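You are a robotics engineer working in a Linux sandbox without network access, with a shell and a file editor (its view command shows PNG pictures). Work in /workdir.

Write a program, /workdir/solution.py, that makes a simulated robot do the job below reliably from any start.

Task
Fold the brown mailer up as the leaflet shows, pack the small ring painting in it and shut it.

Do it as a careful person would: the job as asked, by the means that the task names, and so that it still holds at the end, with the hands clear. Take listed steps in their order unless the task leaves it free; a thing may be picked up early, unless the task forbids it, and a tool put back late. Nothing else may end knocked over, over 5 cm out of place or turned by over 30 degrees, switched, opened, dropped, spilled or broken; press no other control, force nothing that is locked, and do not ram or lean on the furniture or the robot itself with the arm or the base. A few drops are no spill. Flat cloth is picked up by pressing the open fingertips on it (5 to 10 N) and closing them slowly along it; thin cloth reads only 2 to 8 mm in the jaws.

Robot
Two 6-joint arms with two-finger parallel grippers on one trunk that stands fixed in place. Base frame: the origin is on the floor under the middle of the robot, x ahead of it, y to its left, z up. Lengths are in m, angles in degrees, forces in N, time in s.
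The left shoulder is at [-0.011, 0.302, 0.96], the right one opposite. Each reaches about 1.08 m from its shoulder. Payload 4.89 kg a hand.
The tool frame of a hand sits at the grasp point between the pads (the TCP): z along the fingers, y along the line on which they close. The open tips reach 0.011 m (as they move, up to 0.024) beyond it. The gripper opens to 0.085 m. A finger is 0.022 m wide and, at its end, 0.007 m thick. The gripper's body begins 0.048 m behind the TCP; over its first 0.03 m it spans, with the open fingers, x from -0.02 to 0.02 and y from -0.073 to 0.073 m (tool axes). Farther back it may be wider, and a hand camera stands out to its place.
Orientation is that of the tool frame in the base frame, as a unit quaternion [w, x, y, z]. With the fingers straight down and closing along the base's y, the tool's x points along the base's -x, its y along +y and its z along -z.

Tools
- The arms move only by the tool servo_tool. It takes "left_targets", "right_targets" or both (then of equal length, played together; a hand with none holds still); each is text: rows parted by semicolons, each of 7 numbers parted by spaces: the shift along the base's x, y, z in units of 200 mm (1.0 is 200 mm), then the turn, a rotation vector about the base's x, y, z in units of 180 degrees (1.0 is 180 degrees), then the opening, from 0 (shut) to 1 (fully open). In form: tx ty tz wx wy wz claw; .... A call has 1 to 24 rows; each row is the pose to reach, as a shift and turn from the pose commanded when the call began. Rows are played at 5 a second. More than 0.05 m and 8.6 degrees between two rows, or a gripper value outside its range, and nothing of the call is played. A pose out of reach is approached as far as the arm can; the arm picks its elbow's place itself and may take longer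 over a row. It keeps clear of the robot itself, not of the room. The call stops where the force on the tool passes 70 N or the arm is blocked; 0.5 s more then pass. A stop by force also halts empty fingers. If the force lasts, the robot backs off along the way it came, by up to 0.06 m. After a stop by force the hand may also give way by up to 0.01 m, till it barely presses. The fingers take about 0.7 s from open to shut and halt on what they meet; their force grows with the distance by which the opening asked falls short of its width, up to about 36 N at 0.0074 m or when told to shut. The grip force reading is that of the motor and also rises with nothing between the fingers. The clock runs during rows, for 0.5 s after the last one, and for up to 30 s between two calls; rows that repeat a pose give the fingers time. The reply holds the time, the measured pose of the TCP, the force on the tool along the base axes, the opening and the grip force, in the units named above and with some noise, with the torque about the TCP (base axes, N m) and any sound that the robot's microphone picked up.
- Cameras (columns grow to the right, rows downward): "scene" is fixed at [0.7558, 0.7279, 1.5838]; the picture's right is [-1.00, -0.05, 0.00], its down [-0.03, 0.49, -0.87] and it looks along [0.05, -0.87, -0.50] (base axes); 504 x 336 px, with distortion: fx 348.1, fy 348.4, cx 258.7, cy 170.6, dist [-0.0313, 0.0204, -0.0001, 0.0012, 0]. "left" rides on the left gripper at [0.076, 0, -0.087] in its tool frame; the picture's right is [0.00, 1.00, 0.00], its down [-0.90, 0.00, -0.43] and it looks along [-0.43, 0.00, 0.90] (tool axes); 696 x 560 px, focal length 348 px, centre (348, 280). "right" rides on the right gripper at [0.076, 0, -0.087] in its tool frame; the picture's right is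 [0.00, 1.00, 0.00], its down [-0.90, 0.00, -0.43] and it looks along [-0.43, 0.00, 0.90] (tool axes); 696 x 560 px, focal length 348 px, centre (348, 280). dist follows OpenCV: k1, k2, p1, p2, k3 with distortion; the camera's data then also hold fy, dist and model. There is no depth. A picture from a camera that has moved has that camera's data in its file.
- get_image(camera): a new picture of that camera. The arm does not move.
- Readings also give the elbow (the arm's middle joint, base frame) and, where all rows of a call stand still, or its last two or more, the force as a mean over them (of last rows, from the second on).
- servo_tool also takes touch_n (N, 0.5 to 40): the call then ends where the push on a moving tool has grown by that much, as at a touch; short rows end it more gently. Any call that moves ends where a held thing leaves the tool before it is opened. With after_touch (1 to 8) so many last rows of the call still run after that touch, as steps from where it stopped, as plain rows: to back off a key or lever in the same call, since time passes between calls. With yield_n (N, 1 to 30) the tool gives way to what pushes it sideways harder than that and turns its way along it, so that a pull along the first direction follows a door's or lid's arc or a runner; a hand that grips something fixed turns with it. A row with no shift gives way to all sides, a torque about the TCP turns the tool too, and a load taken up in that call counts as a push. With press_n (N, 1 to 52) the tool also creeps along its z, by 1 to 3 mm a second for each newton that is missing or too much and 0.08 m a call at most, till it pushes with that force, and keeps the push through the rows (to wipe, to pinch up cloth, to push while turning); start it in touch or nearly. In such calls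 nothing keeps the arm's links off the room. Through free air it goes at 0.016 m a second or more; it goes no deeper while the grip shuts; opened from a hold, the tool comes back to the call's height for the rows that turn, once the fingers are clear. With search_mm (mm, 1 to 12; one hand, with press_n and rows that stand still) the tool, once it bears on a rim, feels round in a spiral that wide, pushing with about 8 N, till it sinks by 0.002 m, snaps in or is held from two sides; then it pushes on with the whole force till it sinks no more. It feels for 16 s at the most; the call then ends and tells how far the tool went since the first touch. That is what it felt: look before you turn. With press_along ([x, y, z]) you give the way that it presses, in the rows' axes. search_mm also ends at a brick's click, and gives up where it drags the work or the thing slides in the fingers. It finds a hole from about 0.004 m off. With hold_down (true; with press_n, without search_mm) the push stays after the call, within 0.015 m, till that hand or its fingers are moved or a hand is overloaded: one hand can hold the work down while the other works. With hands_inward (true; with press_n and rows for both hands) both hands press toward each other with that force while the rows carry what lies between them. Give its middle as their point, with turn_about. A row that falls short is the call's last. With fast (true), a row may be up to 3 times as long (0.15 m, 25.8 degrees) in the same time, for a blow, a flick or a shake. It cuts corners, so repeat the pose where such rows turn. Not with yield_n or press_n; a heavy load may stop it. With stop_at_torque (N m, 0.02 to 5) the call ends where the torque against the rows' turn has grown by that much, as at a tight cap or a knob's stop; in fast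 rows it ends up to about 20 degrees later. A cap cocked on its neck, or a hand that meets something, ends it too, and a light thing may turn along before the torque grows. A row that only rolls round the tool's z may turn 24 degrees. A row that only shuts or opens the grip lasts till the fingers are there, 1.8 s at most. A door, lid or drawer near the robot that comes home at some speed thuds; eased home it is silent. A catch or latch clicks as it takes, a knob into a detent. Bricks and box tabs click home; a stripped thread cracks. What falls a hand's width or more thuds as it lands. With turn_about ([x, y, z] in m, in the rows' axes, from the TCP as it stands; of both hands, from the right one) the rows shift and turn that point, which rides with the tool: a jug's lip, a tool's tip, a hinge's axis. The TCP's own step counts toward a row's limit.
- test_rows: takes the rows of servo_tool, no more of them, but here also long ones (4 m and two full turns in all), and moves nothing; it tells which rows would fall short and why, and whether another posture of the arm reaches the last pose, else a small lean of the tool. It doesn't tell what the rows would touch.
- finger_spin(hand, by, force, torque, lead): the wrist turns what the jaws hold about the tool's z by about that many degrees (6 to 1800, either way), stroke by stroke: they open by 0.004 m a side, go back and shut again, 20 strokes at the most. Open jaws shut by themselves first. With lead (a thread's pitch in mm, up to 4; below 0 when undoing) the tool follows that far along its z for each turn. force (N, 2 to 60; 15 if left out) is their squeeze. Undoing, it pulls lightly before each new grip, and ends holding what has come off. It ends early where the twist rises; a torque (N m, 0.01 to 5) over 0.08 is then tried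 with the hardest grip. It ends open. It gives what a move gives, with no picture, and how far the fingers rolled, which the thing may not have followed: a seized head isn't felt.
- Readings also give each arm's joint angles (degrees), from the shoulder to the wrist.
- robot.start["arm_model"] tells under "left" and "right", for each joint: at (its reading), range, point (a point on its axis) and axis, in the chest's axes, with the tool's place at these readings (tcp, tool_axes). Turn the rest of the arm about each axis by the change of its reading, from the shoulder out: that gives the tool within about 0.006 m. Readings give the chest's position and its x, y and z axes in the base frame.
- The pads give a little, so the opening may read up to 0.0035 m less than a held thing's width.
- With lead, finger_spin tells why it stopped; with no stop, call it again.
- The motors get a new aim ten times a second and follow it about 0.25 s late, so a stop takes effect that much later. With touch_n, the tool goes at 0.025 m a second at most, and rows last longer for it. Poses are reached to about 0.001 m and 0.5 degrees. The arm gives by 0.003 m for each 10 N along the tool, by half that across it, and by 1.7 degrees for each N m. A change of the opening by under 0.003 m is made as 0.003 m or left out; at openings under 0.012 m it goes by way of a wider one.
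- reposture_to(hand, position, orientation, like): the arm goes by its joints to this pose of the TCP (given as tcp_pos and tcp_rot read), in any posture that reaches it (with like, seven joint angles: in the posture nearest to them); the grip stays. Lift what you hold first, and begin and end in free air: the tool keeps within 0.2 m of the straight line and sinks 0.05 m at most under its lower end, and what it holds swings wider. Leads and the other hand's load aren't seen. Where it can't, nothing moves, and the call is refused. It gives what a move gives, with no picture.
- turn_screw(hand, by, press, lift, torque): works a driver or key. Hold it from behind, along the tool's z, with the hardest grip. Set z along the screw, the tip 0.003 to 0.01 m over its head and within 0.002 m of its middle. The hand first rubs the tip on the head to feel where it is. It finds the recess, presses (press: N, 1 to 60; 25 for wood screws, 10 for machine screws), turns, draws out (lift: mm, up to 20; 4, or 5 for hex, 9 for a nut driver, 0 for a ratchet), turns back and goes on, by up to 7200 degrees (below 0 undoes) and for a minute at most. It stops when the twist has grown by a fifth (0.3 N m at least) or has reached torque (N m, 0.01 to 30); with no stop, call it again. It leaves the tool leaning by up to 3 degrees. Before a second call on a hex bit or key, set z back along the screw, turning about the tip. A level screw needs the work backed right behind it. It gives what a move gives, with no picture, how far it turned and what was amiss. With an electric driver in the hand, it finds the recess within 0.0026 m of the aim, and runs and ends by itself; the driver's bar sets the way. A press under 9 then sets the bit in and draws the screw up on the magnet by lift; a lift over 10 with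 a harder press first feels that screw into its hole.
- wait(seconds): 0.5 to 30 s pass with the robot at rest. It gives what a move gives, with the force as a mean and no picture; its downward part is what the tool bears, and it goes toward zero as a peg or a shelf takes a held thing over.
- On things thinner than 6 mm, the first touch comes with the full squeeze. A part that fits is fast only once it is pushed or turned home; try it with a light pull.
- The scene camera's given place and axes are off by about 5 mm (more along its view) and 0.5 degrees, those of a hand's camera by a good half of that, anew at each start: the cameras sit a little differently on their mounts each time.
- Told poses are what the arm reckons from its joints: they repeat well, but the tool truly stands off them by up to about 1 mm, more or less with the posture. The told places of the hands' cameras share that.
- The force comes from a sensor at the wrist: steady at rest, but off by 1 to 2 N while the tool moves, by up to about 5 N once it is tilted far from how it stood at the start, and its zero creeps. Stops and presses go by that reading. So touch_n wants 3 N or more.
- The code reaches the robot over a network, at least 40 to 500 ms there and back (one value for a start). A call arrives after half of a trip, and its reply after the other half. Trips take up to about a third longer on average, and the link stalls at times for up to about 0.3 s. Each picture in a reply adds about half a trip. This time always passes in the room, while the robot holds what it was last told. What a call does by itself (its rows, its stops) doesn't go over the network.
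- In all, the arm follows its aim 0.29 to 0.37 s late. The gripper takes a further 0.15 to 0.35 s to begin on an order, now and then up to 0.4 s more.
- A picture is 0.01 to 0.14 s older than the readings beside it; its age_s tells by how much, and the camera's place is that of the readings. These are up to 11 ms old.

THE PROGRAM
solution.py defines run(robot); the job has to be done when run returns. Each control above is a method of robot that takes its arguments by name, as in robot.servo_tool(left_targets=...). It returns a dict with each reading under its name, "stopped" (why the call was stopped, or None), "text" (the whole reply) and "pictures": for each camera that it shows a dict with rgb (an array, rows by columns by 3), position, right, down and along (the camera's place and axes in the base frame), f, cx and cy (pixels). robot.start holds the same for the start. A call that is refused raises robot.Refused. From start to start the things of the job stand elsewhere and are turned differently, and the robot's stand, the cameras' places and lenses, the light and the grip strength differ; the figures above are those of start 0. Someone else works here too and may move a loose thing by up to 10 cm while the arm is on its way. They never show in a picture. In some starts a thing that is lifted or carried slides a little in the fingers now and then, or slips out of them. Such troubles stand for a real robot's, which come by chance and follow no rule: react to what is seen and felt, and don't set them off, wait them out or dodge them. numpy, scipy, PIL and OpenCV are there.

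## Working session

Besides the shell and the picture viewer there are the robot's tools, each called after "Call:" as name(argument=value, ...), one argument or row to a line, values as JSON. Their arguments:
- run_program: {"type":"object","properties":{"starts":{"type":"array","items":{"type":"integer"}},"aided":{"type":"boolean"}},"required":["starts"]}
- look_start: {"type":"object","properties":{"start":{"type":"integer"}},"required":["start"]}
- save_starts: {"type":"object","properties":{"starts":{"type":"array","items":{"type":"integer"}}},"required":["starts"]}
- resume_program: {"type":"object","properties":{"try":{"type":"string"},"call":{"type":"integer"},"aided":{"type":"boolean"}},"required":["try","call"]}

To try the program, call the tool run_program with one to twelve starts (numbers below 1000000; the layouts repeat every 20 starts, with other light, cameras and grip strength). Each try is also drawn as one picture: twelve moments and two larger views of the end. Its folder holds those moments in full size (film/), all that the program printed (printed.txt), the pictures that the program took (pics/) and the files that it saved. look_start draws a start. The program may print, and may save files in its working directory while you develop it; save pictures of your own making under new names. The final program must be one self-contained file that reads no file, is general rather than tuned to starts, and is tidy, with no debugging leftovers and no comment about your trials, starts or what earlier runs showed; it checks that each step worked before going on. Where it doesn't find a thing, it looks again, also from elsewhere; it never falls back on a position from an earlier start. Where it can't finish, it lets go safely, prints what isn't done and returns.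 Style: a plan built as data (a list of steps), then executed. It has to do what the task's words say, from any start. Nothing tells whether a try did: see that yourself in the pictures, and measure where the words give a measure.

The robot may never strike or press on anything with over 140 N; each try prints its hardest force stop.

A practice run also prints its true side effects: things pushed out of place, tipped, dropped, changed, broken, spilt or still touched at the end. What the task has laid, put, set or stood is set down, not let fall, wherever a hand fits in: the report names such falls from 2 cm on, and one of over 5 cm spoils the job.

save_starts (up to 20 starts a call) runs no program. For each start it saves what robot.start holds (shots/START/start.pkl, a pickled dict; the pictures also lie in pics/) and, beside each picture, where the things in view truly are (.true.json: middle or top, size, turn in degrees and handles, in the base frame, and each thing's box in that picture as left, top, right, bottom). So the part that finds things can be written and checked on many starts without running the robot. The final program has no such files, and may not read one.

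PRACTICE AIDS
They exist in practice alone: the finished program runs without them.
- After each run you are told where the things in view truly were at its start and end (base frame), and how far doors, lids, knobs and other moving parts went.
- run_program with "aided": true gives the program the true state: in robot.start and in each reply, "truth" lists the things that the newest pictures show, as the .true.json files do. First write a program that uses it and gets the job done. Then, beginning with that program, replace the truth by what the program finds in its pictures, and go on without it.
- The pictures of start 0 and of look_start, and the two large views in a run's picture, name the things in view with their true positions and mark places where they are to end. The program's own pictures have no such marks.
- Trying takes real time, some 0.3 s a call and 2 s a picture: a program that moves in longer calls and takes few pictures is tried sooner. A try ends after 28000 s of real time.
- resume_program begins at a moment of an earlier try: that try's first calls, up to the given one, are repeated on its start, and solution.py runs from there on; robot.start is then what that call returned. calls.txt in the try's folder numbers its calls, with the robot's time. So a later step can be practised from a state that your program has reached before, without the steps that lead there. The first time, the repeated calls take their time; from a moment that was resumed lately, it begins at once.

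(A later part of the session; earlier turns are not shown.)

```bash
cd /workdir && wc -l src/*.py && cat src/10_geo.py src/20_rig.py
```

```text
   97 src/10_geo.py
  333 src/20_rig.py
   95 src/30_model.py
  427 src/40_sight.py
  177 src/50_poses.py
  100 src/60_job.py
  270 src/70_moving.py
  240 src/80_skills.py
  110 src/90_plan.py
 1849 total
import copy
import itertools
from collections import namedtuple

import cv2
import numpy as np
from scipy import ndimage, optimize
from scipy.spatial import distance
from scipy.spatial.transform import Rotation

# ---------------------------------------------------------------- geometry

UP = np.array([0.0, 0.0, 1.0])
MM = 0.001


class Trouble(Exception):
    """A step did not work and cannot be put right."""


def unit(v):
    v = np.asarray(v, float)
    return v / np.linalg.norm(v)


def cosd(angle):
    return np.cos(np.radians(angle))


def sind(angle):
    return np.sin(np.radians(angle))


def wrap(angle):
    return (angle + 180.0) % 360.0 - 180.0


def heading(angle):
    return np.array([cosd(angle), sind(angle), 0.0])


def bearing(v):
    return np.degrees(np.arctan2(v[1], v[0]))


def turning(axis, angle):
    """Rotation matrix for `angle` degrees about the unit vector `axis`."""
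    x, y, z = axis
    k = np.array([[0, -z, y], [z, 0, -x], [-y, x, 0]])
    return np.eye(3) + sind(angle) * k + (1 - cosd(angle)) * k @ k


def cross(a, b):
    return np.array([a[1] * b[2] - a[2] * b[1], a[2] * b[0] - a[0] * b[2], a[0] * b[1] - a[1] * b[0]])


def angle_about(axis, a, b):
    """The turn (degrees) about the unit vector `axis` that takes `a` toward `b`."""
    return np.degrees(np.arctan2(axis @ cross(a, b), a @ b - (a @ axis) * (b @ axis)))


def rotvec(matrix):
    return Rotation.from_matrix(matrix).as_rotvec()


def from_rotvec(vector):
    return Rotation.from_rotvec(vector).as_matrix()


def tool_axes(fingers, camera_side):
    """Tool orientation from the way the fingers point and the side the camera is on."""
    z = unit(fingers)
    x = unit(camera_side - z * (camera_side @ z))
    return np.column_stack([x, cross(z, x), z])


class Frame:
    """A level frame on the counter; local coordinates are in mm."""

    def __init__(self, origin, yaw):
        self.origin = np.array(origin, float)
        self.yaw = yaw
        self.axes = turning(UP, yaw)
        self.u, self.v = self.axes[:, 0], self.axes[:, 1]

    def at(self, u, v, z=0.0):
        return self.to_base([u, v, z])

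    def to_base(self, points):
        return self.origin + MM * np.asarray(points, float) @ self.axes.T

    def to_local(self, points):
        return (np.asarray(points, float) - self.origin) @ self.axes / MM

    def shifted(self, u, v, turn=0.0):
        return Frame(self.at(u, v), self.yaw + turn)


# ---------------------------------------------------------------- the robot

FULL_OPEN = 85.0        # mm
PAD_HALF_WIDTH = 11.0   # mm
TIP_THICKNESS = 7.0     # mm
CAMERA_PLACE = np.array([0.076, 0.0, -0.087])
CAMERA_TILT = 25.4      # degrees between a hand camera's view and its fingers
ROW_SHIFT = 0.045       # m
ROW_TURN = 7.9          # degrees
ROWS_PER_CALL = 22
OUT_OF_REACH = "out of reach"
ARM_GAP = 35.0          # mm that the robot keeps between its arms
STAND_CORNER = (96.0, -153.0)   # mm ahead of and above an arm's foot: what the robot keeps free round its stand
AMPLE_ROOM = 9.0        # room is counted in degrees to a joint's limit, or in half the mm to a thing

# Balls that cover an arm: (count, radius) for each link from the foot out, and (x, y, z, radius)
# in the tool's axes for the gripper behind its fingers. Radii and places are in mm.
LINK_BALLS = [(2, 75), (1, 108), (6, 60), (2, 65), (7, 48), (2, 50), (2, 50), (3, 42)]
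UPPER_ARM, FOREARM = 3, 11     # the first ball of each
GRIPPER_BALLS = np.array([(0, 45, -60, 22), (0, -45, -60, 22), (0, 0, -68, 22), (48, 0, -98, 18), (78, 0, -96, 20)])
BODY_RADII = np.r_[[radius for count, radius in LINK_BALLS for _ in range(count)], GRIPPER_BALLS[:, 3]]


def tip_reach(opening):
    """How far (mm) the fingertips stand beyond the TCP at this opening (mm)."""
    return np.sqrt(57.5 ** 2 - (opening / 2 - 5.7) ** 2) - 33.0


def tip_pose(point, axes, opening=0.0):
    """The pose (TCP in m, tool axes, opening in mm) that puts the middle of the fingertips on `point`."""
    return point - MM * tip_reach(opening) * axes[:, 2], axes, opening


def finger_balls(opening):
    half, tip = opening / 2, tip_reach(opening)
    return np.array([(0, side * y, z, radius) for side in (1, -1)
                     for y, z, radius in ((half + 4, tip - 9, 12), (half + 12, tip - 34, 20))])


def moved(pose, shift):
    return pose[0] + shift, pose[1], pose[2]


def opened(pose, opening):
    return pose[0], pose[1], opening


def backed(pose, way):
    """The pose drawn back along the fingers by `way` mm."""
    return moved(pose, -MM * way * pose[1][:, 2])


def densify(start, poses, shift=ROW_SHIFT, turn=ROW_TURN):
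    """Rows that lead from `start` through `poses` in steps no longer than given."""
    rows = []
    for pose in poses:
        step, spin = pose[0] - start[0], rotvec(pose[1] @ start[1].T)
        count = int(max(1, np.ceil(np.linalg.norm(step) / shift - 1e-6),
                        np.ceil(np.degrees(np.linalg.norm(spin)) / turn - 1e-6)))
        for part in np.arange(1, count + 1) / count:
            rows.append((start[0] + part * step, from_rotvec(part * spin) @ start[1], pose[2]))
        start = pose
    return rows


class Arm:
    """Kinematics of one arm, used to choose between ways of doing a move."""

    def __init__(self, model, chest):
        self.used = [i for i, axis in enumerate(model["axis"]) if np.any(axis)]
        self.zero = np.array(model["at"])[self.used]
        self.range = np.array(model["range"])[self.used]
        self.points = np.array(model["point"])[self.used] + chest
        self.axes = np.array([unit(model["axis"][i]) for i in self.used])
        self.tcp = np.array(model["tcp"]) + chest
        self.tool = np.array(model["tool_axes"]).T
        self.base = self.points[0]

    def forward(self, joints):
        """TCP, tool axes, and the point and axis of every joint."""
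        turn, shift, points, axes = np.eye(3), np.zeros(3), [], []
        for point, axis, angle in zip(self.points, self.axes, joints - self.zero):
            points.append(turn @ point + shift)
            axes.append(turn @ axis)
            turn = turn @ turning(axis, angle)
            shift = points[-1] - turn @ point
        return turn @ self.tcp + shift, turn @ self.tool, np.array(points), np.array(axes)

    def solve(self, pose):
        """The joint angles that give the pose in the arm's present posture, or None if it is too far."""
        p, a = self.points, self.axes
        centre = p[4] + a[4] * ((p[5] - p[4]) @ a[4])
        spin = pose[1] @ self.tool.T
        wrist = pose[0] + spin @ (centre - self.tcp) - p[0]
        offset = (centre - p[0]) @ a[1] / np.hypot(wrist[0], wrist[1])
        if abs(offset) >= 1:
            return None
        across = np.sign(cross(centre - p[0], a[1])[2]) * np.degrees(np.arccos(offset))
        pan = angle_about(a[0], a[1], heading(bearing(wrist) + across))
        undo = turning(a[0], -pan)
        wrist, spin = undo @ wrist + p[0], undo @ spin
        pitch = angle_about(a[1], cross(a[1], a[5]), cross(a[1], spin @ a[5]))
        pitched = turning(a[1], pitch)
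        yaw = angle_about(a[4], a[5], pitched.T @ spin @ a[5])
        roll = angle_about(a[5], a[4], (pitched @ turning(a[4], yaw)).T @ spin @ a[4])
        upper, fore, span = (v - a[1] * (v @ a[1]) for v in
                             (p[2] - p[1], p[3] - p[2], wrist - pitched @ (centre - p[3]) - p[1]))
        bend = (span @ span - upper @ upper - fore @ fore) / (2 * np.sqrt((upper @ upper) * (fore @ fore)))
        if abs(bend) >= 1:
            return None
        bent = angle_about(a[1], upper, fore)
        elbow = np.sign(bent) * np.degrees(np.arccos(bend)) - bent
        lift = angle_about(a[1], upper + turning(a[1], elbow) @ fore, span)
        change = [pan, lift, elbow * (a[2] @ a[1]), (pitch - lift - elbow) * (a[3] @ a[1]), yaw, roll]
        middle = self.range.mean(axis=1)
        return middle + wrap(self.zero + change - middle)

    def slack(self, joints):
        """Degrees left to the nearest joint limit or to the wrist's singularity."""
        wrist = min(abs(joints[4]), 180 - abs(joints[4])) - 10
        return min((joints - self.range[:, 0]).min(), (self.range[:, 1] - joints).min(), wrist)

    def body(self, joints):
        """Centres of the balls that cover the arm and its gripper; their radii are BODY_RADII."""
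        tcp, tool, p, axes = self.forward(joints)
        elbow = p[2] + axes[2] * ((p[1] - p[2]) @ axes[2])
        chain = np.array([p[0] - 0.15 * UP, p[0], p[1], elbow, p[2], p[3], p[4], p[5], tcp - 0.1 * tool[:, 2]])
        links = [chain[i] + np.outer(np.arange(1, count + 1) / count, chain[i + 1] - chain[i])
                 for i, (count, _) in enumerate(LINK_BALLS)]
        return np.vstack(links + [tcp + MM * GRIPPER_BALLS[:, :3] @ tool.T])

    def gap_to_stand(self, centres, radii):
        ahead, above = np.maximum((centres - self.base)[:, ::2] / MM - STAND_CORNER, 0).T
        return (np.hypot(ahead, above) - radii).min()


class Room:
    """What the arms keep clear of. The edge's frame has u along the counter's edge and v into it."""

    def __init__(self):
        self.edge = None
        self.things = {}    # name -> points that cover it

    def gap_to_counter(self, centres, radii):
        local = self.edge.to_local(centres)
        return (np.hypot(np.minimum(local[:, 1], 0), np.maximum(local[:, 2], 0)) - radii).min()

    def gap_to_things(self, centres, radii):
        return min([(distance.cdist(centres, points).min(axis=1) / MM - radii).min()
                    for points in self.things.values()], default=np.inf)


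class Hand:
    """One arm with its gripper and camera."""

    def __init__(self, robot, name, room):
        self.robot, self.name, self.room, self.other = robot, name, room, None
        self.arm = Arm(robot.start["arm_model"][name], np.array(robot.start["chest position"]))
        self.reply = robot.start
        self.pose = self.home = self.measured(min(FULL_OPEN, self.width))
        self.busy = False               # at work, so that it cannot make way for the other hand
        self.load = np.empty((0, 4))    # balls that cover what is carried, as GRIPPER_BALLS
        self.sounds = ""
        self.mount, self.brown = np.zeros(6), None  # the camera's error, and the tint of card in it

    def read(self, key):
        return self.reply[f"{self.name}_{key}"]

    def measured(self, opening):
        w, x, y, z = self.read("tcp_rot")
        return np.array(self.read("tcp_pos")), Rotation.from_quat([x, y, z, w]).as_matrix(), opening

    @property
    def width(self):
        return self.read("gripper_width") / MM

    @property
    def tip(self):
        place, axes, _ = self.measured(0)
        return place + MM * tip_reach(self.width) * axes[:, 2]

    @property
    def joints(self):
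        return np.array(self.read("joint angles"))[self.arm.used]

    @property
    def force(self):
        return np.array(self.reply.get(f"{self.name}_mean force", self.read("ft_force")))

    def play(self, rows, **options):
        """Play rows, in as many calls as they need; tell why they stopped early, if they did."""
        while rows:
            chunk, rows = rows[:ROWS_PER_CALL], rows[ROWS_PER_CALL:]
            text = ";".join(
                " ".join(f"{x:.5f}" for x in (*(p - self.pose[0]) / 0.2,
                                              *rotvec(axes @ self.pose[1].T) / np.pi, opening / FULL_OPEN))
                for p, axes, opening in chunk)
            self.reply = self.robot.servo_tool(**{f"{self.name}_targets": text}, **options)
            self.sounds += f" {self.reply.get('heard', '')}"
            why = self.reply["stopped"]
            self.pose = self.measured(chunk[-1][2]) if why or "press_n" in options else chunk[-1]
            if any(OUT_OF_REACH in key for key in self.reply):
                self.pose = self.measured(chunk[-1][2])
                if np.linalg.norm(self.pose[0] - chunk[-1][0]) > 0.012:
                    return OUT_OF_REACH
                rows = densify(self.pose, rows[:1]) + rows[1:]
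            if why and "left the tool" in why and not len(self.load):
                # Card that pried the fingers apart has sprung free: nothing was lost.
                row = int(why.split("row")[1].split()[0])
                rows = densify(self.pose, chunk[row - 1:row]) + chunk[row:] + rows
            elif why:
                if "left the tool" in why:
                    self.load = self.load[:0]
                return why
        return None

    def go_home(self):
        if np.linalg.norm(self.pose[0] - self.home[0]) > 0.01:
            self.play(self.route(opened(self.home, self.pose[2])))

    def clear_way(self, rows):
        """The other arm goes home if it is idle and these rows would come near it."""
        if not self.other.busy and self.room_at(rows, self.other.joints) < min(AMPLE_ROOM, self.room_at(rows)):
            self.other.go_home()

    def move(self, *poses, shift=ROW_SHIFT, settle=0):
        """Go through the poses on straight lines; the move has to run to its end."""
        rows = densify(self.pose, poses, shift)
        self.clear_way(rows)
        why = self.play(rows + rows[-1:] * settle)
        if why:
            raise Trouble(f"the {self.name} hand was stopped ({why})")

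    def touch(self, pose, force):
        """Move toward the pose until the tool meets something; tell whether it did."""
        rows = densify(self.pose, [pose])
        self.clear_way(rows)
        return self.play(rows, touch_n=force) is not None

    def approach(self, pose):
        """Go to the pose, giving up at the first touch."""
        if self.touch(pose, 9):
            raise Trouble(f"the {self.name} hand met something on its way")

    def dwell(self):
        """Stay as long as a crease needs to take its set."""
        self.move(self.pose, settle=18)

    def grip(self, opening):
        """Open or shut the fingers where they are."""
        self.play([opened(self.pose, opening)] * 3)

    def press(self, force, *poses, hold=False):
        """Push down with this force, where the hand is or along the poses."""
        rows = densify(self.pose, poses, shift=0.009) or [self.pose] * 6
        self.play(rows, press_n=force, press_along=[0, 0, -1], hold_down=hold)

    def rise(self, height):
        """Go straight up by `height` mm from a press, and take the aim from where the tool then is."""
        self.move(moved(self.pose, UP * height * MM), settle=1)
        self.pose = self.measured(self.pose[2])

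    def room_at(self, poses, beside=None, in_air=False):
        """The least room that the poses leave, with the other arm at the joint angles `beside`, if given.

        In the air the fingers and their load count too, and so do the things on the counter.
        """
        room, last = np.inf, None
        other = None if beside is None else self.other.arm.body(beside)
        for pose in poses:
            joints = self.arm.solve(pose)
            if joints is None or (last is not None and np.abs(joints - last).max() > 150):
                return -np.inf
            centres, radii, last = self.arm.body(joints), BODY_RADII, joints
            gap = np.inf
            if other is not None:
                gap = (distance.cdist(centres, other) / MM - radii[:, None] - radii).min() - ARM_GAP
            if in_air:
                balls = np.vstack([finger_balls(pose[2]), self.load])
                centres = np.vstack([centres, pose[0] + MM * balls[:, :3] @ pose[1].T])
                radii = np.r_[radii, balls[:, 3]]
                gap = min(gap, self.room.gap_to_things(centres[FOREARM:], radii[FOREARM:]))
            gap = min(gap, self.room.gap_to_counter(centres[UPPER_ARM:], radii[UPPER_ARM:]),
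                      self.arm.gap_to_stand(centres[FOREARM:], radii[FOREARM:]))
            room = min(room, self.arm.slack(joints), gap / 2)
        return room

    def swing(self, start, goal):
        """Rows along the straight line to `goal`, the wrist turning the way its joints allow."""
        first, last = self.arm.solve(start), self.arm.solve(goal)
        if first is None or last is None:
            return densify(start, [goal])
        count = int(np.abs(last - first).max() // 30) + 1
        return densify(start, [(start[0] + part * (goal[0] - start[0]),
                                self.arm.forward(first + part * (last - first))[1], goal[2])
                               for part in np.arange(1, count) / count] + [goal])

    def route(self, goal):
        """The shortest rows to `goal` through free air that leave ample room, or None if there are none."""
        def room(rows):
            return self.room_at(rows, self.other.joints, in_air=True)

        if self.room_at([goal], self.other.joints) < 0:
            return None
        ends = min(AMPLE_ROOM, room([self.pose]), room([goal])) - 1
        detours = [MM * (up * UP - out * self.room.edge.v) for out, up in
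                   ((0, 0), (0, 70), (0, 150), (0, 240), (110, 0), (110, 130), (220, 60), (220, 240))]
        best, most = None, min(0, ends)
        for first, last in sorted(itertools.product(detours, detours), key=lambda pair: np.abs(pair).sum()):
            start, end = moved(self.pose, first), moved(goal, last)
            rows = densify(self.pose, [start] * int(first.any())) + self.swing(start, end)
            rows += densify(end, [goal] * int(last.any()))
            left = room(densify(self.pose, rows, shift=0.025))
            if left > most:
                best, most = rows, left
            if most >= ends and best:
                break
        return best

    def travel(self, goal, settle=0):
        """Go to `goal` through free air. If the way is barred, an idle arm and then this one go home first."""
        self.busy = True
        for hand in [None, self] if self.other.busy else [None, self.other, self]:
            if hand:
                hand.go_home()
            rows = self.route(goal)
            why = self.play(rows + rows[-1:] * settle) if rows else OUT_OF_REACH
            if why is None:
                return
            if why != OUT_OF_REACH:
                raise Trouble(f"the {self.name} hand was stopped ({why})")
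        raise Trouble(f"the {self.name} arm finds no way to where it is needed")
```

```bash
cd /workdir && cat src/30_model.py src/40_sight.py
```

```text
# ---------------------------------------------------------------- the mailer

# The flat blank in mm: u runs along the base, v toward the lid. Side +1 lies at +u, side -1 at -u.
CARD = 3.0
BASE_U, BASE_V, WALL = 93.2, 61.5, 53.0
LID_U, LID_HINGE_V, FLAP_HINGE_V = 82.0, 114.5, 234.0
BLANK_MIDDLE = np.array([0.0, 58.0, 0.0])


def mirrored(half):
    return half + [(-u, v) for u, v in reversed(half)]


def make_panels():
    """name -> (parent, point on the hinge, hinge axis, outline); a positive angle folds inward."""
    notch = [(10.5 * cosd(a), -114.5 + 10.5 * sind(a)) for a in (0, 30, 60, 85)]
    flap_corner = [(56 + 22 * cosd(a), 259.3 + 22 * sind(a)) for a in (0, 22, 45, 68, 90)]
    panels = {
        "base": (None, None, None, mirrored([(BASE_U, -BASE_V), (BASE_U, BASE_V)])),
        "front": ("base", (0, -BASE_V), (-1, 0), mirrored(notch[::-1] + [(90, -114.5), (90, -BASE_V)])),
        "back": ("base", (0, BASE_V), (1, 0), mirrored([(90, BASE_V), (90, LID_HINGE_V)])),
        "lid": ("back", (0, LID_HINGE_V), (1, 0), mirrored([(LID_U, LID_HINGE_V), (LID_U, FLAP_HINGE_V)])),
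        "flap": ("lid", (0, FLAP_HINGE_V), (1, 0), mirrored([(78, FLAP_HINGE_V)] + flap_corner)),
    }
    ear = [(90, 64.3), (144, 64.3), (147.8, 68.5), (147.8, 96.8), (123.5, 110.3), (90, 112.4)]
    sides = {
        "front ear": ("front", 90, [(u, -v) for u, v in reversed(ear)]),
        "back ear": ("back", 90, ear),
        "outer": ("base", BASE_U, [(BASE_U, -63.3), (146.2, -63.3), (146.2, 63.3), (BASE_U, 63.3)]),
        "top": ("outer", 146.2, [(146.2, -59), (153.1, -58.7), (153.1, 58.7), (146.2, 59)]),
        "inner": ("top", 153.1, [(153.1, -58.7), (205, -55.8), (205, 55.8), (153.1, 58.7)]),
        "wing": ("lid", LID_U, [(LID_U, 117.5), (90, 119), (101, 127.5), (112, 141), (126.7, 167.5),
                                (126.7, 212), (LID_U, 228)]),
    }
    for side in (1, -1):
        for name, (parent, hinge_u, outline) in sides.items():
            parent = (parent, side) if parent in sides else parent
            panels[name, side] = (parent, (side * hinge_u, 0), (0, -side),
                                  [(side * u, v) for u, v in outline][::side])
    return panels


PANELS = make_panels()
UPRIGHT = {"front": 90.0, "back": 90.0}


def ears(side):
    return {("front ear", side): 80.0, ("back ear", side): 80.0}


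def side_wall(side):
    return {(name, side): 90.0 for name in ("outer", "top", "inner", "front ear", "back ear")} | UPRIGHT


def fold(angles):
    """name -> (rotation, shift) that takes flat coordinates (z from the underside) to folded ones."""
    placed = {"base": (np.eye(3), np.zeros(3))}
    for name, (parent, point, axis, _) in PANELS.items():
        if parent is not None:
            turn, shift = placed[parent]
            pivot, own = np.array([*point, CARD / 2]), turning([*axis, 0], angles.get(name, 0.0))
            placed[name] = turn @ own, turn @ (pivot - own @ pivot) + shift
    return placed


def cover(outline, step):
    """Points inside and round a polygon, about `step` apart."""
    corners = np.array(outline, np.float32)
    grid = itertools.product(*[np.arange(low + step / 2, high, step)
                               for low, high in zip(corners.min(axis=0), corners.max(axis=0))])
    inside = [p for p in grid if cv2.pointPolygonTest(corners, (float(p[0]), float(p[1])), False) > 0]
    return np.vstack([np.reshape(inside, (-1, 2)), along_outline(outline, step)[0]])


def along_outline(outline, step):
    """Points round a polygon, about `step` apart, and the way the outline runs at each."""
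    points, ways = [], []
    for a, b in zip(np.array(outline), np.roll(outline, -1, axis=0)):
        count = int(np.ceil(np.linalg.norm(b - a) / step))
        points += [a + (b - a) * (i + 0.5) / count for i in range(count)]
        ways += [unit(b - a)] * count
    return np.array(points), np.array(ways)


def at_height(points, height):
    return np.c_[points, np.full(len(points), height)]


CARD_COVER = {name: at_height(cover(panel[3], 16), CARD / 2) for name, panel in PANELS.items()}


def card_points(folds):
    """Points that cover the mailer, in its own frame."""
    return np.vstack([CARD_COVER[name] @ turn.T + shift for name, (turn, shift) in fold(folds).items()])


# ---------------------------------------------------------------- sight

PAINTING_LENGTH, PAINTING_HEIGHT, PAINTING_THICKNESS = PAINTING_SIZE = 127.0, 89.0, 17.0
DOUBT = 6.0             # evidence that a fold has to gain by leaving its likely angle
PAINTING_LEAN = (-41.0, 72.0)   # v of its lower edge, and its angle, when it leans on the box's front wall
HOLDER_SEAT = 11.5      # mm from the counter to the lower edge of the painting in its holder


class View:
    """One picture of a hand's camera. `hand.mount` corrects the camera's told place (mm) and axes (degrees)."""

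    def __init__(self, picture, hand):
        self.told_place = np.array(picture["position"])
        self.told_axes = np.column_stack([picture["right"], picture["down"], picture["along"]])
        self.focal, self.centre, self.hand = picture["f"], np.array([picture["cx"], picture["cy"]]) - 0.5, hand
        rgb = cv2.GaussianBlur(picture["rgb"].astype(np.float32), (0, 0), 0.7) + 3
        self.tint = cv2.GaussianBlur(np.log(rgb[..., 0] / rgb[..., 2]), (0, 0), 0.7)
        self.light = rgb.mean(axis=2)
        self.seen = self.beside_robot(hand)
        self.light /= np.percentile(self.light[self.seen], 93)

    def camera(self):
        mount = self.hand.mount
        return (self.told_place + MM * self.told_axes @ mount[:3],
                self.told_axes @ from_rotvec(np.radians(mount[3:])))

    def project(self, points):
        place, axes = self.camera()
        local = (points - place) @ axes
        return self.centre + self.focal * local[:, :2] / np.maximum(local[:, 2:], 0.01)

    def on_level(self, pixels, height):
        """Where the rays through these pixels meet a level plane; rays that miss it end far away."""
        place, axes = self.camera()
        rays = at_height((pixels - self.centre) / self.focal, 1.0) @ axes.T
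        return place + rays * (height - place[2]) / np.minimum(rays[:, 2:], -0.05)

    def beside_robot(self, hand):
        """The part of the picture that neither the hand's own fingers nor the other arm hide."""
        hidden = np.zeros(self.light.shape, np.uint8)
        place, axes, _ = hand.measured(0)
        half, tip = hand.width / 2, tip_reach(hand.width)
        blocks = [((-19, 19), (-24, 24), (-65, -53))]
        for side in (1, -1):
            blocks += [((-11, 11), side * np.array([half, half + 8]), (tip - 20, tip)),
                       ((-11, 11), side * np.array([half, half + 13]), (tip - 46, tip - 20)),
                       ((-16, 16), side * np.array([0.8 * half, half + 30]), (-65, tip - 46)),
                       ((-19, 19), side * np.array([0.55 * half, half + 30]), (-65, tip - 58))]
        for block in blocks:
            corners = self.project(place + MM * np.array(list(itertools.product(*block))) @ axes.T)
            cv2.fillConvexPoly(hidden, cv2.convexHull(corners.astype(np.int32)), 1)
        other = hand.other
        place, axes, _ = other.measured(0)
        fingers = finger_balls(other.width)
        centres = np.vstack([other.arm.body(other.joints), place + MM * fingers[:, :3] @ axes.T])
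        depths = (centres - self.told_place) @ self.told_axes[:, 2] / MM
        for pixel, depth, radius in zip(self.project(centres), depths, np.r_[BODY_RADII, fingers[:, 3]]):
            if depth > 1.5 * radius:
                cv2.circle(hidden, tuple(int(x) for x in pixel), int(1.2 * self.focal * radius / depth), 1, -1)
        return cv2.dilate(hidden, np.ones((17, 17), np.uint8)) == 0

    def over_counter(self, edge):
        rows, columns = np.indices(self.light.shape)
        ground = self.on_level(np.c_[columns.ravel(), rows.ravel()], edge.origin[2])
        return (edge.to_local(ground)[:, 1] > 2).reshape(self.light.shape)


def sample(image, pixels):
    """The image's values at these pixels; zero outside it."""
    pixels = np.asarray(pixels)
    return ndimage.map_coordinates(image, [pixels[..., 1], pixels[..., 0]], output=np.float32, order=1)


def soft(value, threshold, width):
    """-1 well below the threshold, 1 well above it."""
    return np.clip((value - threshold) / width, -1, 1)


def card_tint(view):
    """How brown the card is in this camera: the browner of the two kinds of bright pixels."""
    tints = view.tint[view.seen & (view.light > 0.45)]
    split = np.percentile(tints, [50, 99]).mean()
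    for _ in range(10):
        brown = np.median(tints[tints > split])
        split = (brown + np.median(tints[tints <= split])) / 2
    return brown


def card_evidence(view, edge):
    """1 where the picture shows card, -1 where it shows something else, 0 where it shows nothing.

    The floor is brownish too, but darker than lit card and less brown than shaded card.
    """
    brown = soft(view.tint, view.hand.brown - 0.19, 0.07)
    lit = np.minimum(brown, soft(view.light, 0.36, 0.06))
    if edge is None:
        return view.seen * lit
    shaded = np.minimum(soft(view.tint, view.hand.brown + 0.11, 0.06), soft(view.light, 0.16, 0.03))
    return view.seen * np.where(view.over_counter(edge), brown, np.maximum(lit, shaded))


def blue_evidence(view):
    """The same for those faces of the painting that look upward: they are bluish, even where they gleam."""
    return view.seen * np.minimum(-soft(view.light, 0.7, 0.05), -soft(view.tint, view.hand.brown - 0.43, 0.05))


def painting_evidence(view, edge):
    """The same for the whole painting, the darkest thing on the counter. Its wooden holder may hide part of it."""
    dark = np.where(view.tint < view.hand.brown - 0.1, -soft(view.light, 0.37, 0.05), 0)
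    return view.seen * np.where(view.over_counter(edge), dark, np.minimum(dark, np.maximum(blue_evidence(view), 0)))


def counter_evidence(view):
    """The same for the counter's pale top."""
    return view.seen * np.minimum(-soft(view.tint, view.hand.brown - 0.19, 0.07), soft(view.light, 0.62, 0.06))


def find_edges(view, evidence, pixels, normals, reach):
    """How far along each outward normal the thing's edge lies; NaN where the picture shows none."""
    steps = np.arange(-reach - 4, reach + 4.1, 0.5)
    lines = pixels[:, None] + steps[:, None] * normals[:, None]
    drop = np.r_[np.ones(8), 0, -np.ones(8)] / 8
    score = ndimage.correlate1d(sample(evidence, lines), drop)[:, 8:-8] - 0.2 * np.abs(steps[8:-8]) / reach
    best = score.argmax(axis=1)
    slope = np.abs(np.gradient(sample(view.light, lines), axis=1))
    near = best[:, None] + np.arange(3, 14)
    weights = np.take_along_axis(slope, near, axis=1) ** 3 + 1e-12
    return np.where(score.max(axis=1) > 1.15, (weights * steps[near]).sum(axis=1) / weights.sum(axis=1), np.nan)


class Shape:
    """A thing made of flat parts. A state (mm, degrees) holds x, y, z, yaw and the angles that `arrange` uses."""

    def __init__(self, outlines, heights, arrange):
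        self.arrange, self.faces, self.rims = arrange, {}, {}
        for name, outline in outlines.items():
            below, above = (at_height(outline, height) for height in heights)
            walls = [np.array([below[i - 1], below[i], above[i], above[i - 1]]) for i in range(len(outline))]
            self.faces[name] = [below, above] + (walls if np.ptp(heights) > CARD else [])
            points, ways = zip(*[along_outline(face, 5) for face in self.faces[name]])
            self.rims[name] = np.vstack(points), np.vstack(ways)

    def placed(self, state):
        frame = frame_of(state)
        return {name: (MM * frame.axes @ turn, frame.to_base(shift))
                for name, (turn, shift) in self.arrange(state).items()}

    def rim(self, state):
        """Points along all edges of the shape, and for each a point a little farther along its edge."""
        parts = [(*self.rims[name], turn, shift) for name, (turn, shift) in self.placed(state).items()]
        return (np.vstack([points @ turn.T + shift for points, _, turn, shift in parts]),
                np.vstack([(points + ways) @ turn.T + shift for points, ways, turn, shift in parts]))

    def mask(self, view, state, scale=1.0):
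        faces = [face @ turn.T + shift for name, (turn, shift) in self.placed(state).items()
                 for face in self.faces[name]]
        pixels = np.clip((view.project(np.vstack(faces)) + 0.5) * scale - 0.5, -2e4, 2e4)
        mask = np.zeros([int(size * scale) for size in view.light.shape], np.uint8)
        for polygon in np.split((16 * pixels).astype(np.int32), np.cumsum([len(face) for face in faces])[:-1]):
            cv2.fillPoly(mask, [polygon], 1, shift=4)
        return mask

    def silhouette(self, view, state):
        """Which points of the rim bound the shape in the picture, their pixels and their outward normals."""
        pixels, ahead = (view.project(points) for points in self.rim(state))
        ways = ahead - pixels
        lengths = np.linalg.norm(ways, axis=1, keepdims=True)
        normals = ways[:, ::-1] * [1, -1] / np.maximum(lengths, 1e-9)
        mask = self.mask(view, state, 3)
        free = [np.max([sample(mask, 3 * (pixels + side * way * normals) + 1) for way in (0.9, 3, 6)], axis=0) < 0.5
                for side in (1, -1)]
        normals *= np.where(free[0], 1, -1)[:, None]
        shown = sample(view.seen.astype(np.uint8), pixels + 4 * normals) > 0.9
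        chosen = np.flatnonzero((free[0] != free[1]) & shown & (lengths[:, 0] > 0.25))
        return chosen, pixels[chosen], normals[chosen]

    def match(self, view, evidence, guesses, keys, likely=None):
        """The state, near the best of the guesses, that covers most of the evidence.

        The angles in `likely` keep their values unless the picture speaks against them.
        """
        half, quarter = (cv2.resize(evidence.astype(np.float32), None, fx=scale, fy=scale,
                                    interpolation=cv2.INTER_AREA) for scale in (0.5, 0.25))

        def score(state):
            doubt = sum(np.sqrt(abs(state[name] - angle)) + max(0, -state[name])
                        for name, angle in (likely or {}).items())
            return float((half * self.mask(view, state, 0.5)).sum()) - DOUBT * doubt

        def slide(state):
            covered = cv2.matchTemplate(np.pad(quarter, 30), self.mask(view, state, 0.25).astype(np.float32),
                                        cv2.TM_CCORR)
            middle = self.rim(state)[0].mean(axis=0)
            pixel = view.project(middle[None]) + 4 * (np.array(cv2.minMaxLoc(covered)[3]) - 30)
            shift = (view.on_level(pixel, middle[2])[0] - middle) / MM
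            return {**state, "x": state["x"] + shift[0], "y": state["y"] + shift[1]}

        def climb(state):
            best = score(state)
            for step in (16, 8, 4):
                gained = True
                while gained:
                    gained = False
                    for key, way in itertools.product(keys, (step, -step)):
                        trial = {**state, key: state[key] + (way / 2 if key == "yaw" else way)}
                        value = score(trial)
                        if value > best:
                            state, best, gained = trial, value, True
            return state

        return max(map(climb, sorted(map(slide, guesses), key=score)[-4:]), key=score)

    def fit(self, shown, state, spreads, mount=None, reaches=(10, 5, 3, 3)):
        """Move the state's values named in `spreads` till the silhouette lies on the edges in the pictures.

        `shown` holds pairs of a view and its evidence. A camera's `mount`, if given, is corrected too.
        Returns the state and the share of the silhouette that lies on an edge.
        """
        keys = list(spreads)
        start = np.r_[[state[key] for key in keys], [] if mount is None else np.zeros(6)]
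        spread = np.r_[list(spreads.values()), [] if mount is None else [3, 3, 3, 0.3, 0.3, 0.3]]

        def at(values):
            if mount is not None:
                mount[:] = values[len(keys):]
            return {**state, **dict(zip(keys, values))}

        def misses(values):
            points = self.rim(at(values))[0]
            return np.concatenate([((view.project(points[chosen]) - goals) * normals).sum(axis=1)
                                   for view, chosen, goals, normals in found])

        values = start if mount is None else np.r_[start[:len(keys)], mount]
        for reach in reaches:
            found, count = [], 0
            for view, evidence in shown:
                chosen, pixels, normals = self.silhouette(view, at(values))
                offsets = find_edges(view, evidence, pixels, normals, reach)
                good, count = np.isfinite(offsets), count + len(chosen)
                found.append((view, chosen[good], (pixels + offsets[:, None] * normals)[good], normals[good]))
            miss = misses(values)
            slopes = np.array([(misses(values + 0.1 * nudge) - miss) / 0.1 for nudge in np.eye(len(values))]).T
            change = np.zeros(len(values))
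            for _ in range(8):
                weighted = slopes.T / (1 + ((miss + slopes @ change) / (0.25 * reach)) ** 2)
                change = -np.linalg.solve(weighted @ slopes + np.diag(spread ** -2.0),
                                          weighted @ miss + (values - start) / spread ** 2)
            values = values + change
        share = (np.abs(misses(values)) < 1.5).sum() / max(count, 40 * len(shown))
        return at(values), share


def frame_of(state):
    return Frame(MM * np.array([state["x"], state["y"], state["z"]]), state["yaw"])


def state_of(frame, angles):
    return {**dict(zip("xyz", frame.origin / MM)), "yaw": frame.yaw, **angles}


def rest_painting(state):
    """The painting rests at the frame's origin, raised by `lean` toward +v and turned by `heel` in its own plane."""
    turn = turning([1, 0, 0], state["lean"]) @ turning(UP, state["heel"])
    return {"painting": (turn, UP * (np.abs(turn[2]) @ PAINTING_SIZE) / 2)}


def painting_pose(state):
    """The painting's middle, and its axes along its length, its height and its thickness."""
    turn, middle = PAINTING.placed(state)["painting"]
    return middle, turn / MM


MAILER = Shape({name: panel[3] for name, panel in PANELS.items()}, (0.0, CARD), fold)
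PAINTING = Shape({"painting": mirrored([(PAINTING_LENGTH / 2, side * PAINTING_HEIGHT / 2) for side in (-1, 1)])},
                 (-PAINTING_THICKNESS / 2, PAINTING_THICKNESS / 2), rest_painting)


def blobs(evidence, opening=5, most=4):
    """The pixels of each connected patch of evidence, the largest first."""
    patches = cv2.morphologyEx((evidence > 0).astype(np.uint8), cv2.MORPH_OPEN, np.ones((opening, opening)))
    count, labels, stats, _ = cv2.connectedComponentsWithStats(patches)
    return [np.argwhere(labels == label)[:, ::-1]
            for label in sorted(range(1, count), key=lambda label: -stats[label, cv2.CC_STAT_AREA])[:most]]


def guesses_on(view, pixels, state, middle, yaws):
    """States at these yaws that put the shape's point `middle` (in its own frame) on the middle of a patch."""
    spot = np.median(view.on_level(pixels, MM * (state["z"] + middle[2])), axis=0) / MM
    return [{**state, "yaw": yaw, **dict(zip("xy", spot - turning(UP, yaw) @ middle))} for yaw in yaws]


def find_blank(view):
    """The flat blank on a counter of unknown height, and the share of its outline that fits."""
    evidence = card_evidence(view, None)
    guesses = [guess for pixels in blobs(evidence)[:1] for drop in range(250, 650, 50)
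               for guess in guesses_on(view, pixels, {"z": view.told_place[2] / MM - drop},
                                       BLANK_MIDDLE, range(0, 360, 15))]
    if not guesses:
        return None, 0.0
    state = MAILER.match(view, evidence, guesses, ("x", "y", "z", "yaw"))
    return MAILER.fit([(view, evidence)], state, dict(x=50, y=50, z=50, yaw=20), reaches=(14, 10, 5, 3, 3))


def find_mailer(view, evidence, last, hoped, locked, turns):
    """The mailer, and the share of its outline that fits.

    It is sought near its `last` state, with and without the folds `hoped` for. `locked` folds do not give.
    """
    last = {**dict.fromkeys(hoped, 0.0), **last, **locked}
    likely = {name: angle for name, angle in {**last, **hoped}.items() if name in PANELS and name not in locked}
    guesses = [{**last, "yaw": last["yaw"] + turn,
                **{name: last[name] + part * (angle - last[name]) for name, angle in hoped.items()}}
               for part in ((0, 0.35, 0.7, 1) if hoped else (0,)) for turn in turns]
    state = MAILER.match(view, evidence, guesses, ("x", "y", "yaw", *likely), likely)
    slack = {name: 1.5 for name in ("lid", "flap", ("wing", 1), ("wing", -1))}
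    spreads = {"x": 10, "y": 10, "yaw": 5, **slack, **dict.fromkeys(likely, 4)}
    state, share = MAILER.fit([(view, evidence)], {**dict.fromkeys(slack, 0.0), **state}, spreads, reaches=(8, 4, 3, 3))
    return {name: value for name, value in state.items() if name in last}, share


def find_painting(views, edge):
    """The painting, and the share of its outline that fits: in its holder, or else upright or flat on the counter."""
    shown = [(view, painting_evidence(view, edge)) for view in views]
    rests = ((HOLDER_SEAT, 90.0, {}), (0.0, 90.0, {"heel": 5, "z": 1}), (0.0, 0.0, {"lean": 5}))
    found = [(0.0, None, 0.0)]
    for (view, evidence), (seat, lean, free) in itertools.product(shown, rests):
        resting = {"z": edge.origin[2] / MM + seat, "lean": lean, "heel": 0.0}
        for pixels in blobs(evidence * view.over_counter(edge)):
            if 300 < len(pixels) < 30000:
                guesses = guesses_on(view, pixels, resting, rest_painting(resting)["painting"][1], range(0, 180, 15))
                state = PAINTING.match(view, evidence, guesses, ("x", "y", "yaw"))
                state, share = PAINTING.fit(shown, state, dict(x=20, y=20, yaw=15, **free))
                found.append((share - 0.15 * bool(free), state, share))
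    return max(found, key=lambda option: option[0])[1:]


def find_packed(view, box):
    """The painting in the box, leaning on the front wall or flat on the floor; None if it does not show there."""
    def spots(pixels, height):
        return box.to_local(view.on_level(pixels, box.origin[2] + MM * height))[:, :2].astype(np.float32)

    patches = [pixels for pixels in blobs(blue_evidence(view), 3, 40)
               if len(pixels) > 100 and (np.abs(spots(pixels, WALL).mean(axis=0)) < (BASE_U, BASE_V + 25)).all()]
    if not patches:
        return None
    (u, v), size, _ = cv2.minAreaRect(spots(patches[0], PAINTING_HEIGHT))
    if min(size) < 30 and max(size) > 0.7 * PAINTING_LENGTH and v < -45:
        hidden = max(0, PAINTING_LENGTH - max(size)) / 2
        return leaning_painting(box, np.clip(0, u - hidden, u + hidden), v)
    (u, v), size, _ = cv2.minAreaRect(spots(np.vstack(patches), CARD + PAINTING_THICKNESS))
    if min(size) > 45 and max(size) < PAINTING_LENGTH + 11:
        return state_of(Frame(box.at(u, v, CARD), box.yaw), {"lean": 0.0, "heel": 0.0})
    return None


def agreement(view, evidence, shape, state):
    """The share of the shape's silhouette that has the thing just inside it and something else just outside."""
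    chosen, pixels, normals = shape.silhouette(view, state)
    depths = (shape.rim(state)[0][chosen] - view.told_place) @ view.told_axes[:, 2]
    steps = normals * (6 * MM * view.focal / np.maximum(depths, 0.05))[:, None]
    inside, outside = sample(evidence, pixels - steps), sample(evidence, pixels + steps)
    browner = sample(view.tint, pixels - steps) - sample(view.tint, pixels + steps)
    agrees = (inside - outside > 1) | ((inside > 0) & (browner > 0.12) & (shape is MAILER))
    shown = (inside != 0) & (outside != 0)
    return agrees[shown].mean() if shown.sum() > 30 else 1.0


def leaning_painting(box, u=0.0, v=-BASE_V):
    """The state of the painting when it leans on the front wall, with the middle of its upper edge at u, v."""
    lean = 180 - PAINTING_LEAN[1]
    return state_of(Frame(box.at(u, v - PAINTING_HEIGHT / 2 * cosd(lean), CARD), box.yaw), {"lean": lean, "heel": 0.0})


def find_counter_edge(views, height, foot, rough=None):
    """The frame of the counter's front edge (near a `rough` one), its origin across from `foot`; or None."""
    points = []
    for view in views:
        evidence = counter_evidence(view)
        rise = np.dstack(np.gradient(cv2.GaussianBlur(evidence.astype(np.float32), (0, 0), 3))[::-1])
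        top = (evidence > 0).astype(np.uint8)
        pixels = np.argwhere(top > cv2.erode(top, np.ones((3, 3))))[::2, ::-1]
        normals = -rise[pixels[:, 1], pixels[:, 0]]
        normals /= np.linalg.norm(normals, axis=1, keepdims=True) + 1e-9
        beyond = sample(view.light, pixels + 22 * normals)
        offsets = find_edges(view, evidence, pixels, normals, 2)
        good = np.isfinite(offsets) & (beyond > 0) & (beyond < 0.4)
        points += list(view.on_level((pixels + offsets[:, None] * normals)[good], height))
    points = np.array([(p - foot)[:2] / MM for p in points if rough is None or abs(rough.to_local(p)[1]) < 50])
    if len(points) < 60:
        return None
    votes = [(np.histogram(points @ heading(way)[:2], bins=np.arange(0, 1500, 8))[0], way) for way in range(360)]
    counts, way = max(votes, key=lambda vote: vote[0].max())
    inward, depth = heading(way)[:2], 8 * counts.argmax() + 4
    for band in (10, 5, 3, 2):
        near = points[np.abs(points @ inward - depth) < band]
        if len(near) < 40:
            return None
        normal = np.linalg.svd(near - near.mean(axis=0), full_matrices=False)[2][1]
        inward = normal * np.sign(normal @ inward)
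        depth = near.mean(axis=0) @ inward
    return Frame([*(foot[:2] + MM * depth * inward), height], bearing(inward) - 90)


class Ground:
    """A map of the counter's top that tells where other things lie."""

    CELL = 10.0     # mm
    CORNER = np.array([-700.0, 0.0])

    def __init__(self, edge, views, blank):
        """A shadow or a tall thing hides a cell in some views only, so the views vote."""
        self.edge = edge
        cells = np.moveaxis(np.indices((190, 55)), 0, -1) * self.CELL + self.CORNER
        places = edge.to_base(at_height(cells.reshape(-1, 2), 0.0))
        votes = np.zeros(len(places))
        for view in views:
            free = 1 - cv2.dilate(MAILER.mask(view, blank), np.ones((15, 15), np.uint8))
            votes += sample(cv2.blur(counter_evidence(view), (7, 7)) * free, view.project(places))
        taken = (votes.reshape(cells.shape[:2]) < -0.1) & (cells[..., 1] > 15)
        self.gaps = self.CELL * (ndimage.distance_transform_edt(~ndimage.binary_opening(taken, np.ones((3, 3)))) - 0.5)

    def gap(self, points):
        """The least distance (mm) from these points, seen from above, to anything else on the counter."""
        cells = (self.edge.to_local(points)[:, :2] - self.CORNER) / self.CELL
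        return ndimage.map_coordinates(self.gaps, cells.T, order=1, mode="nearest").min()
```

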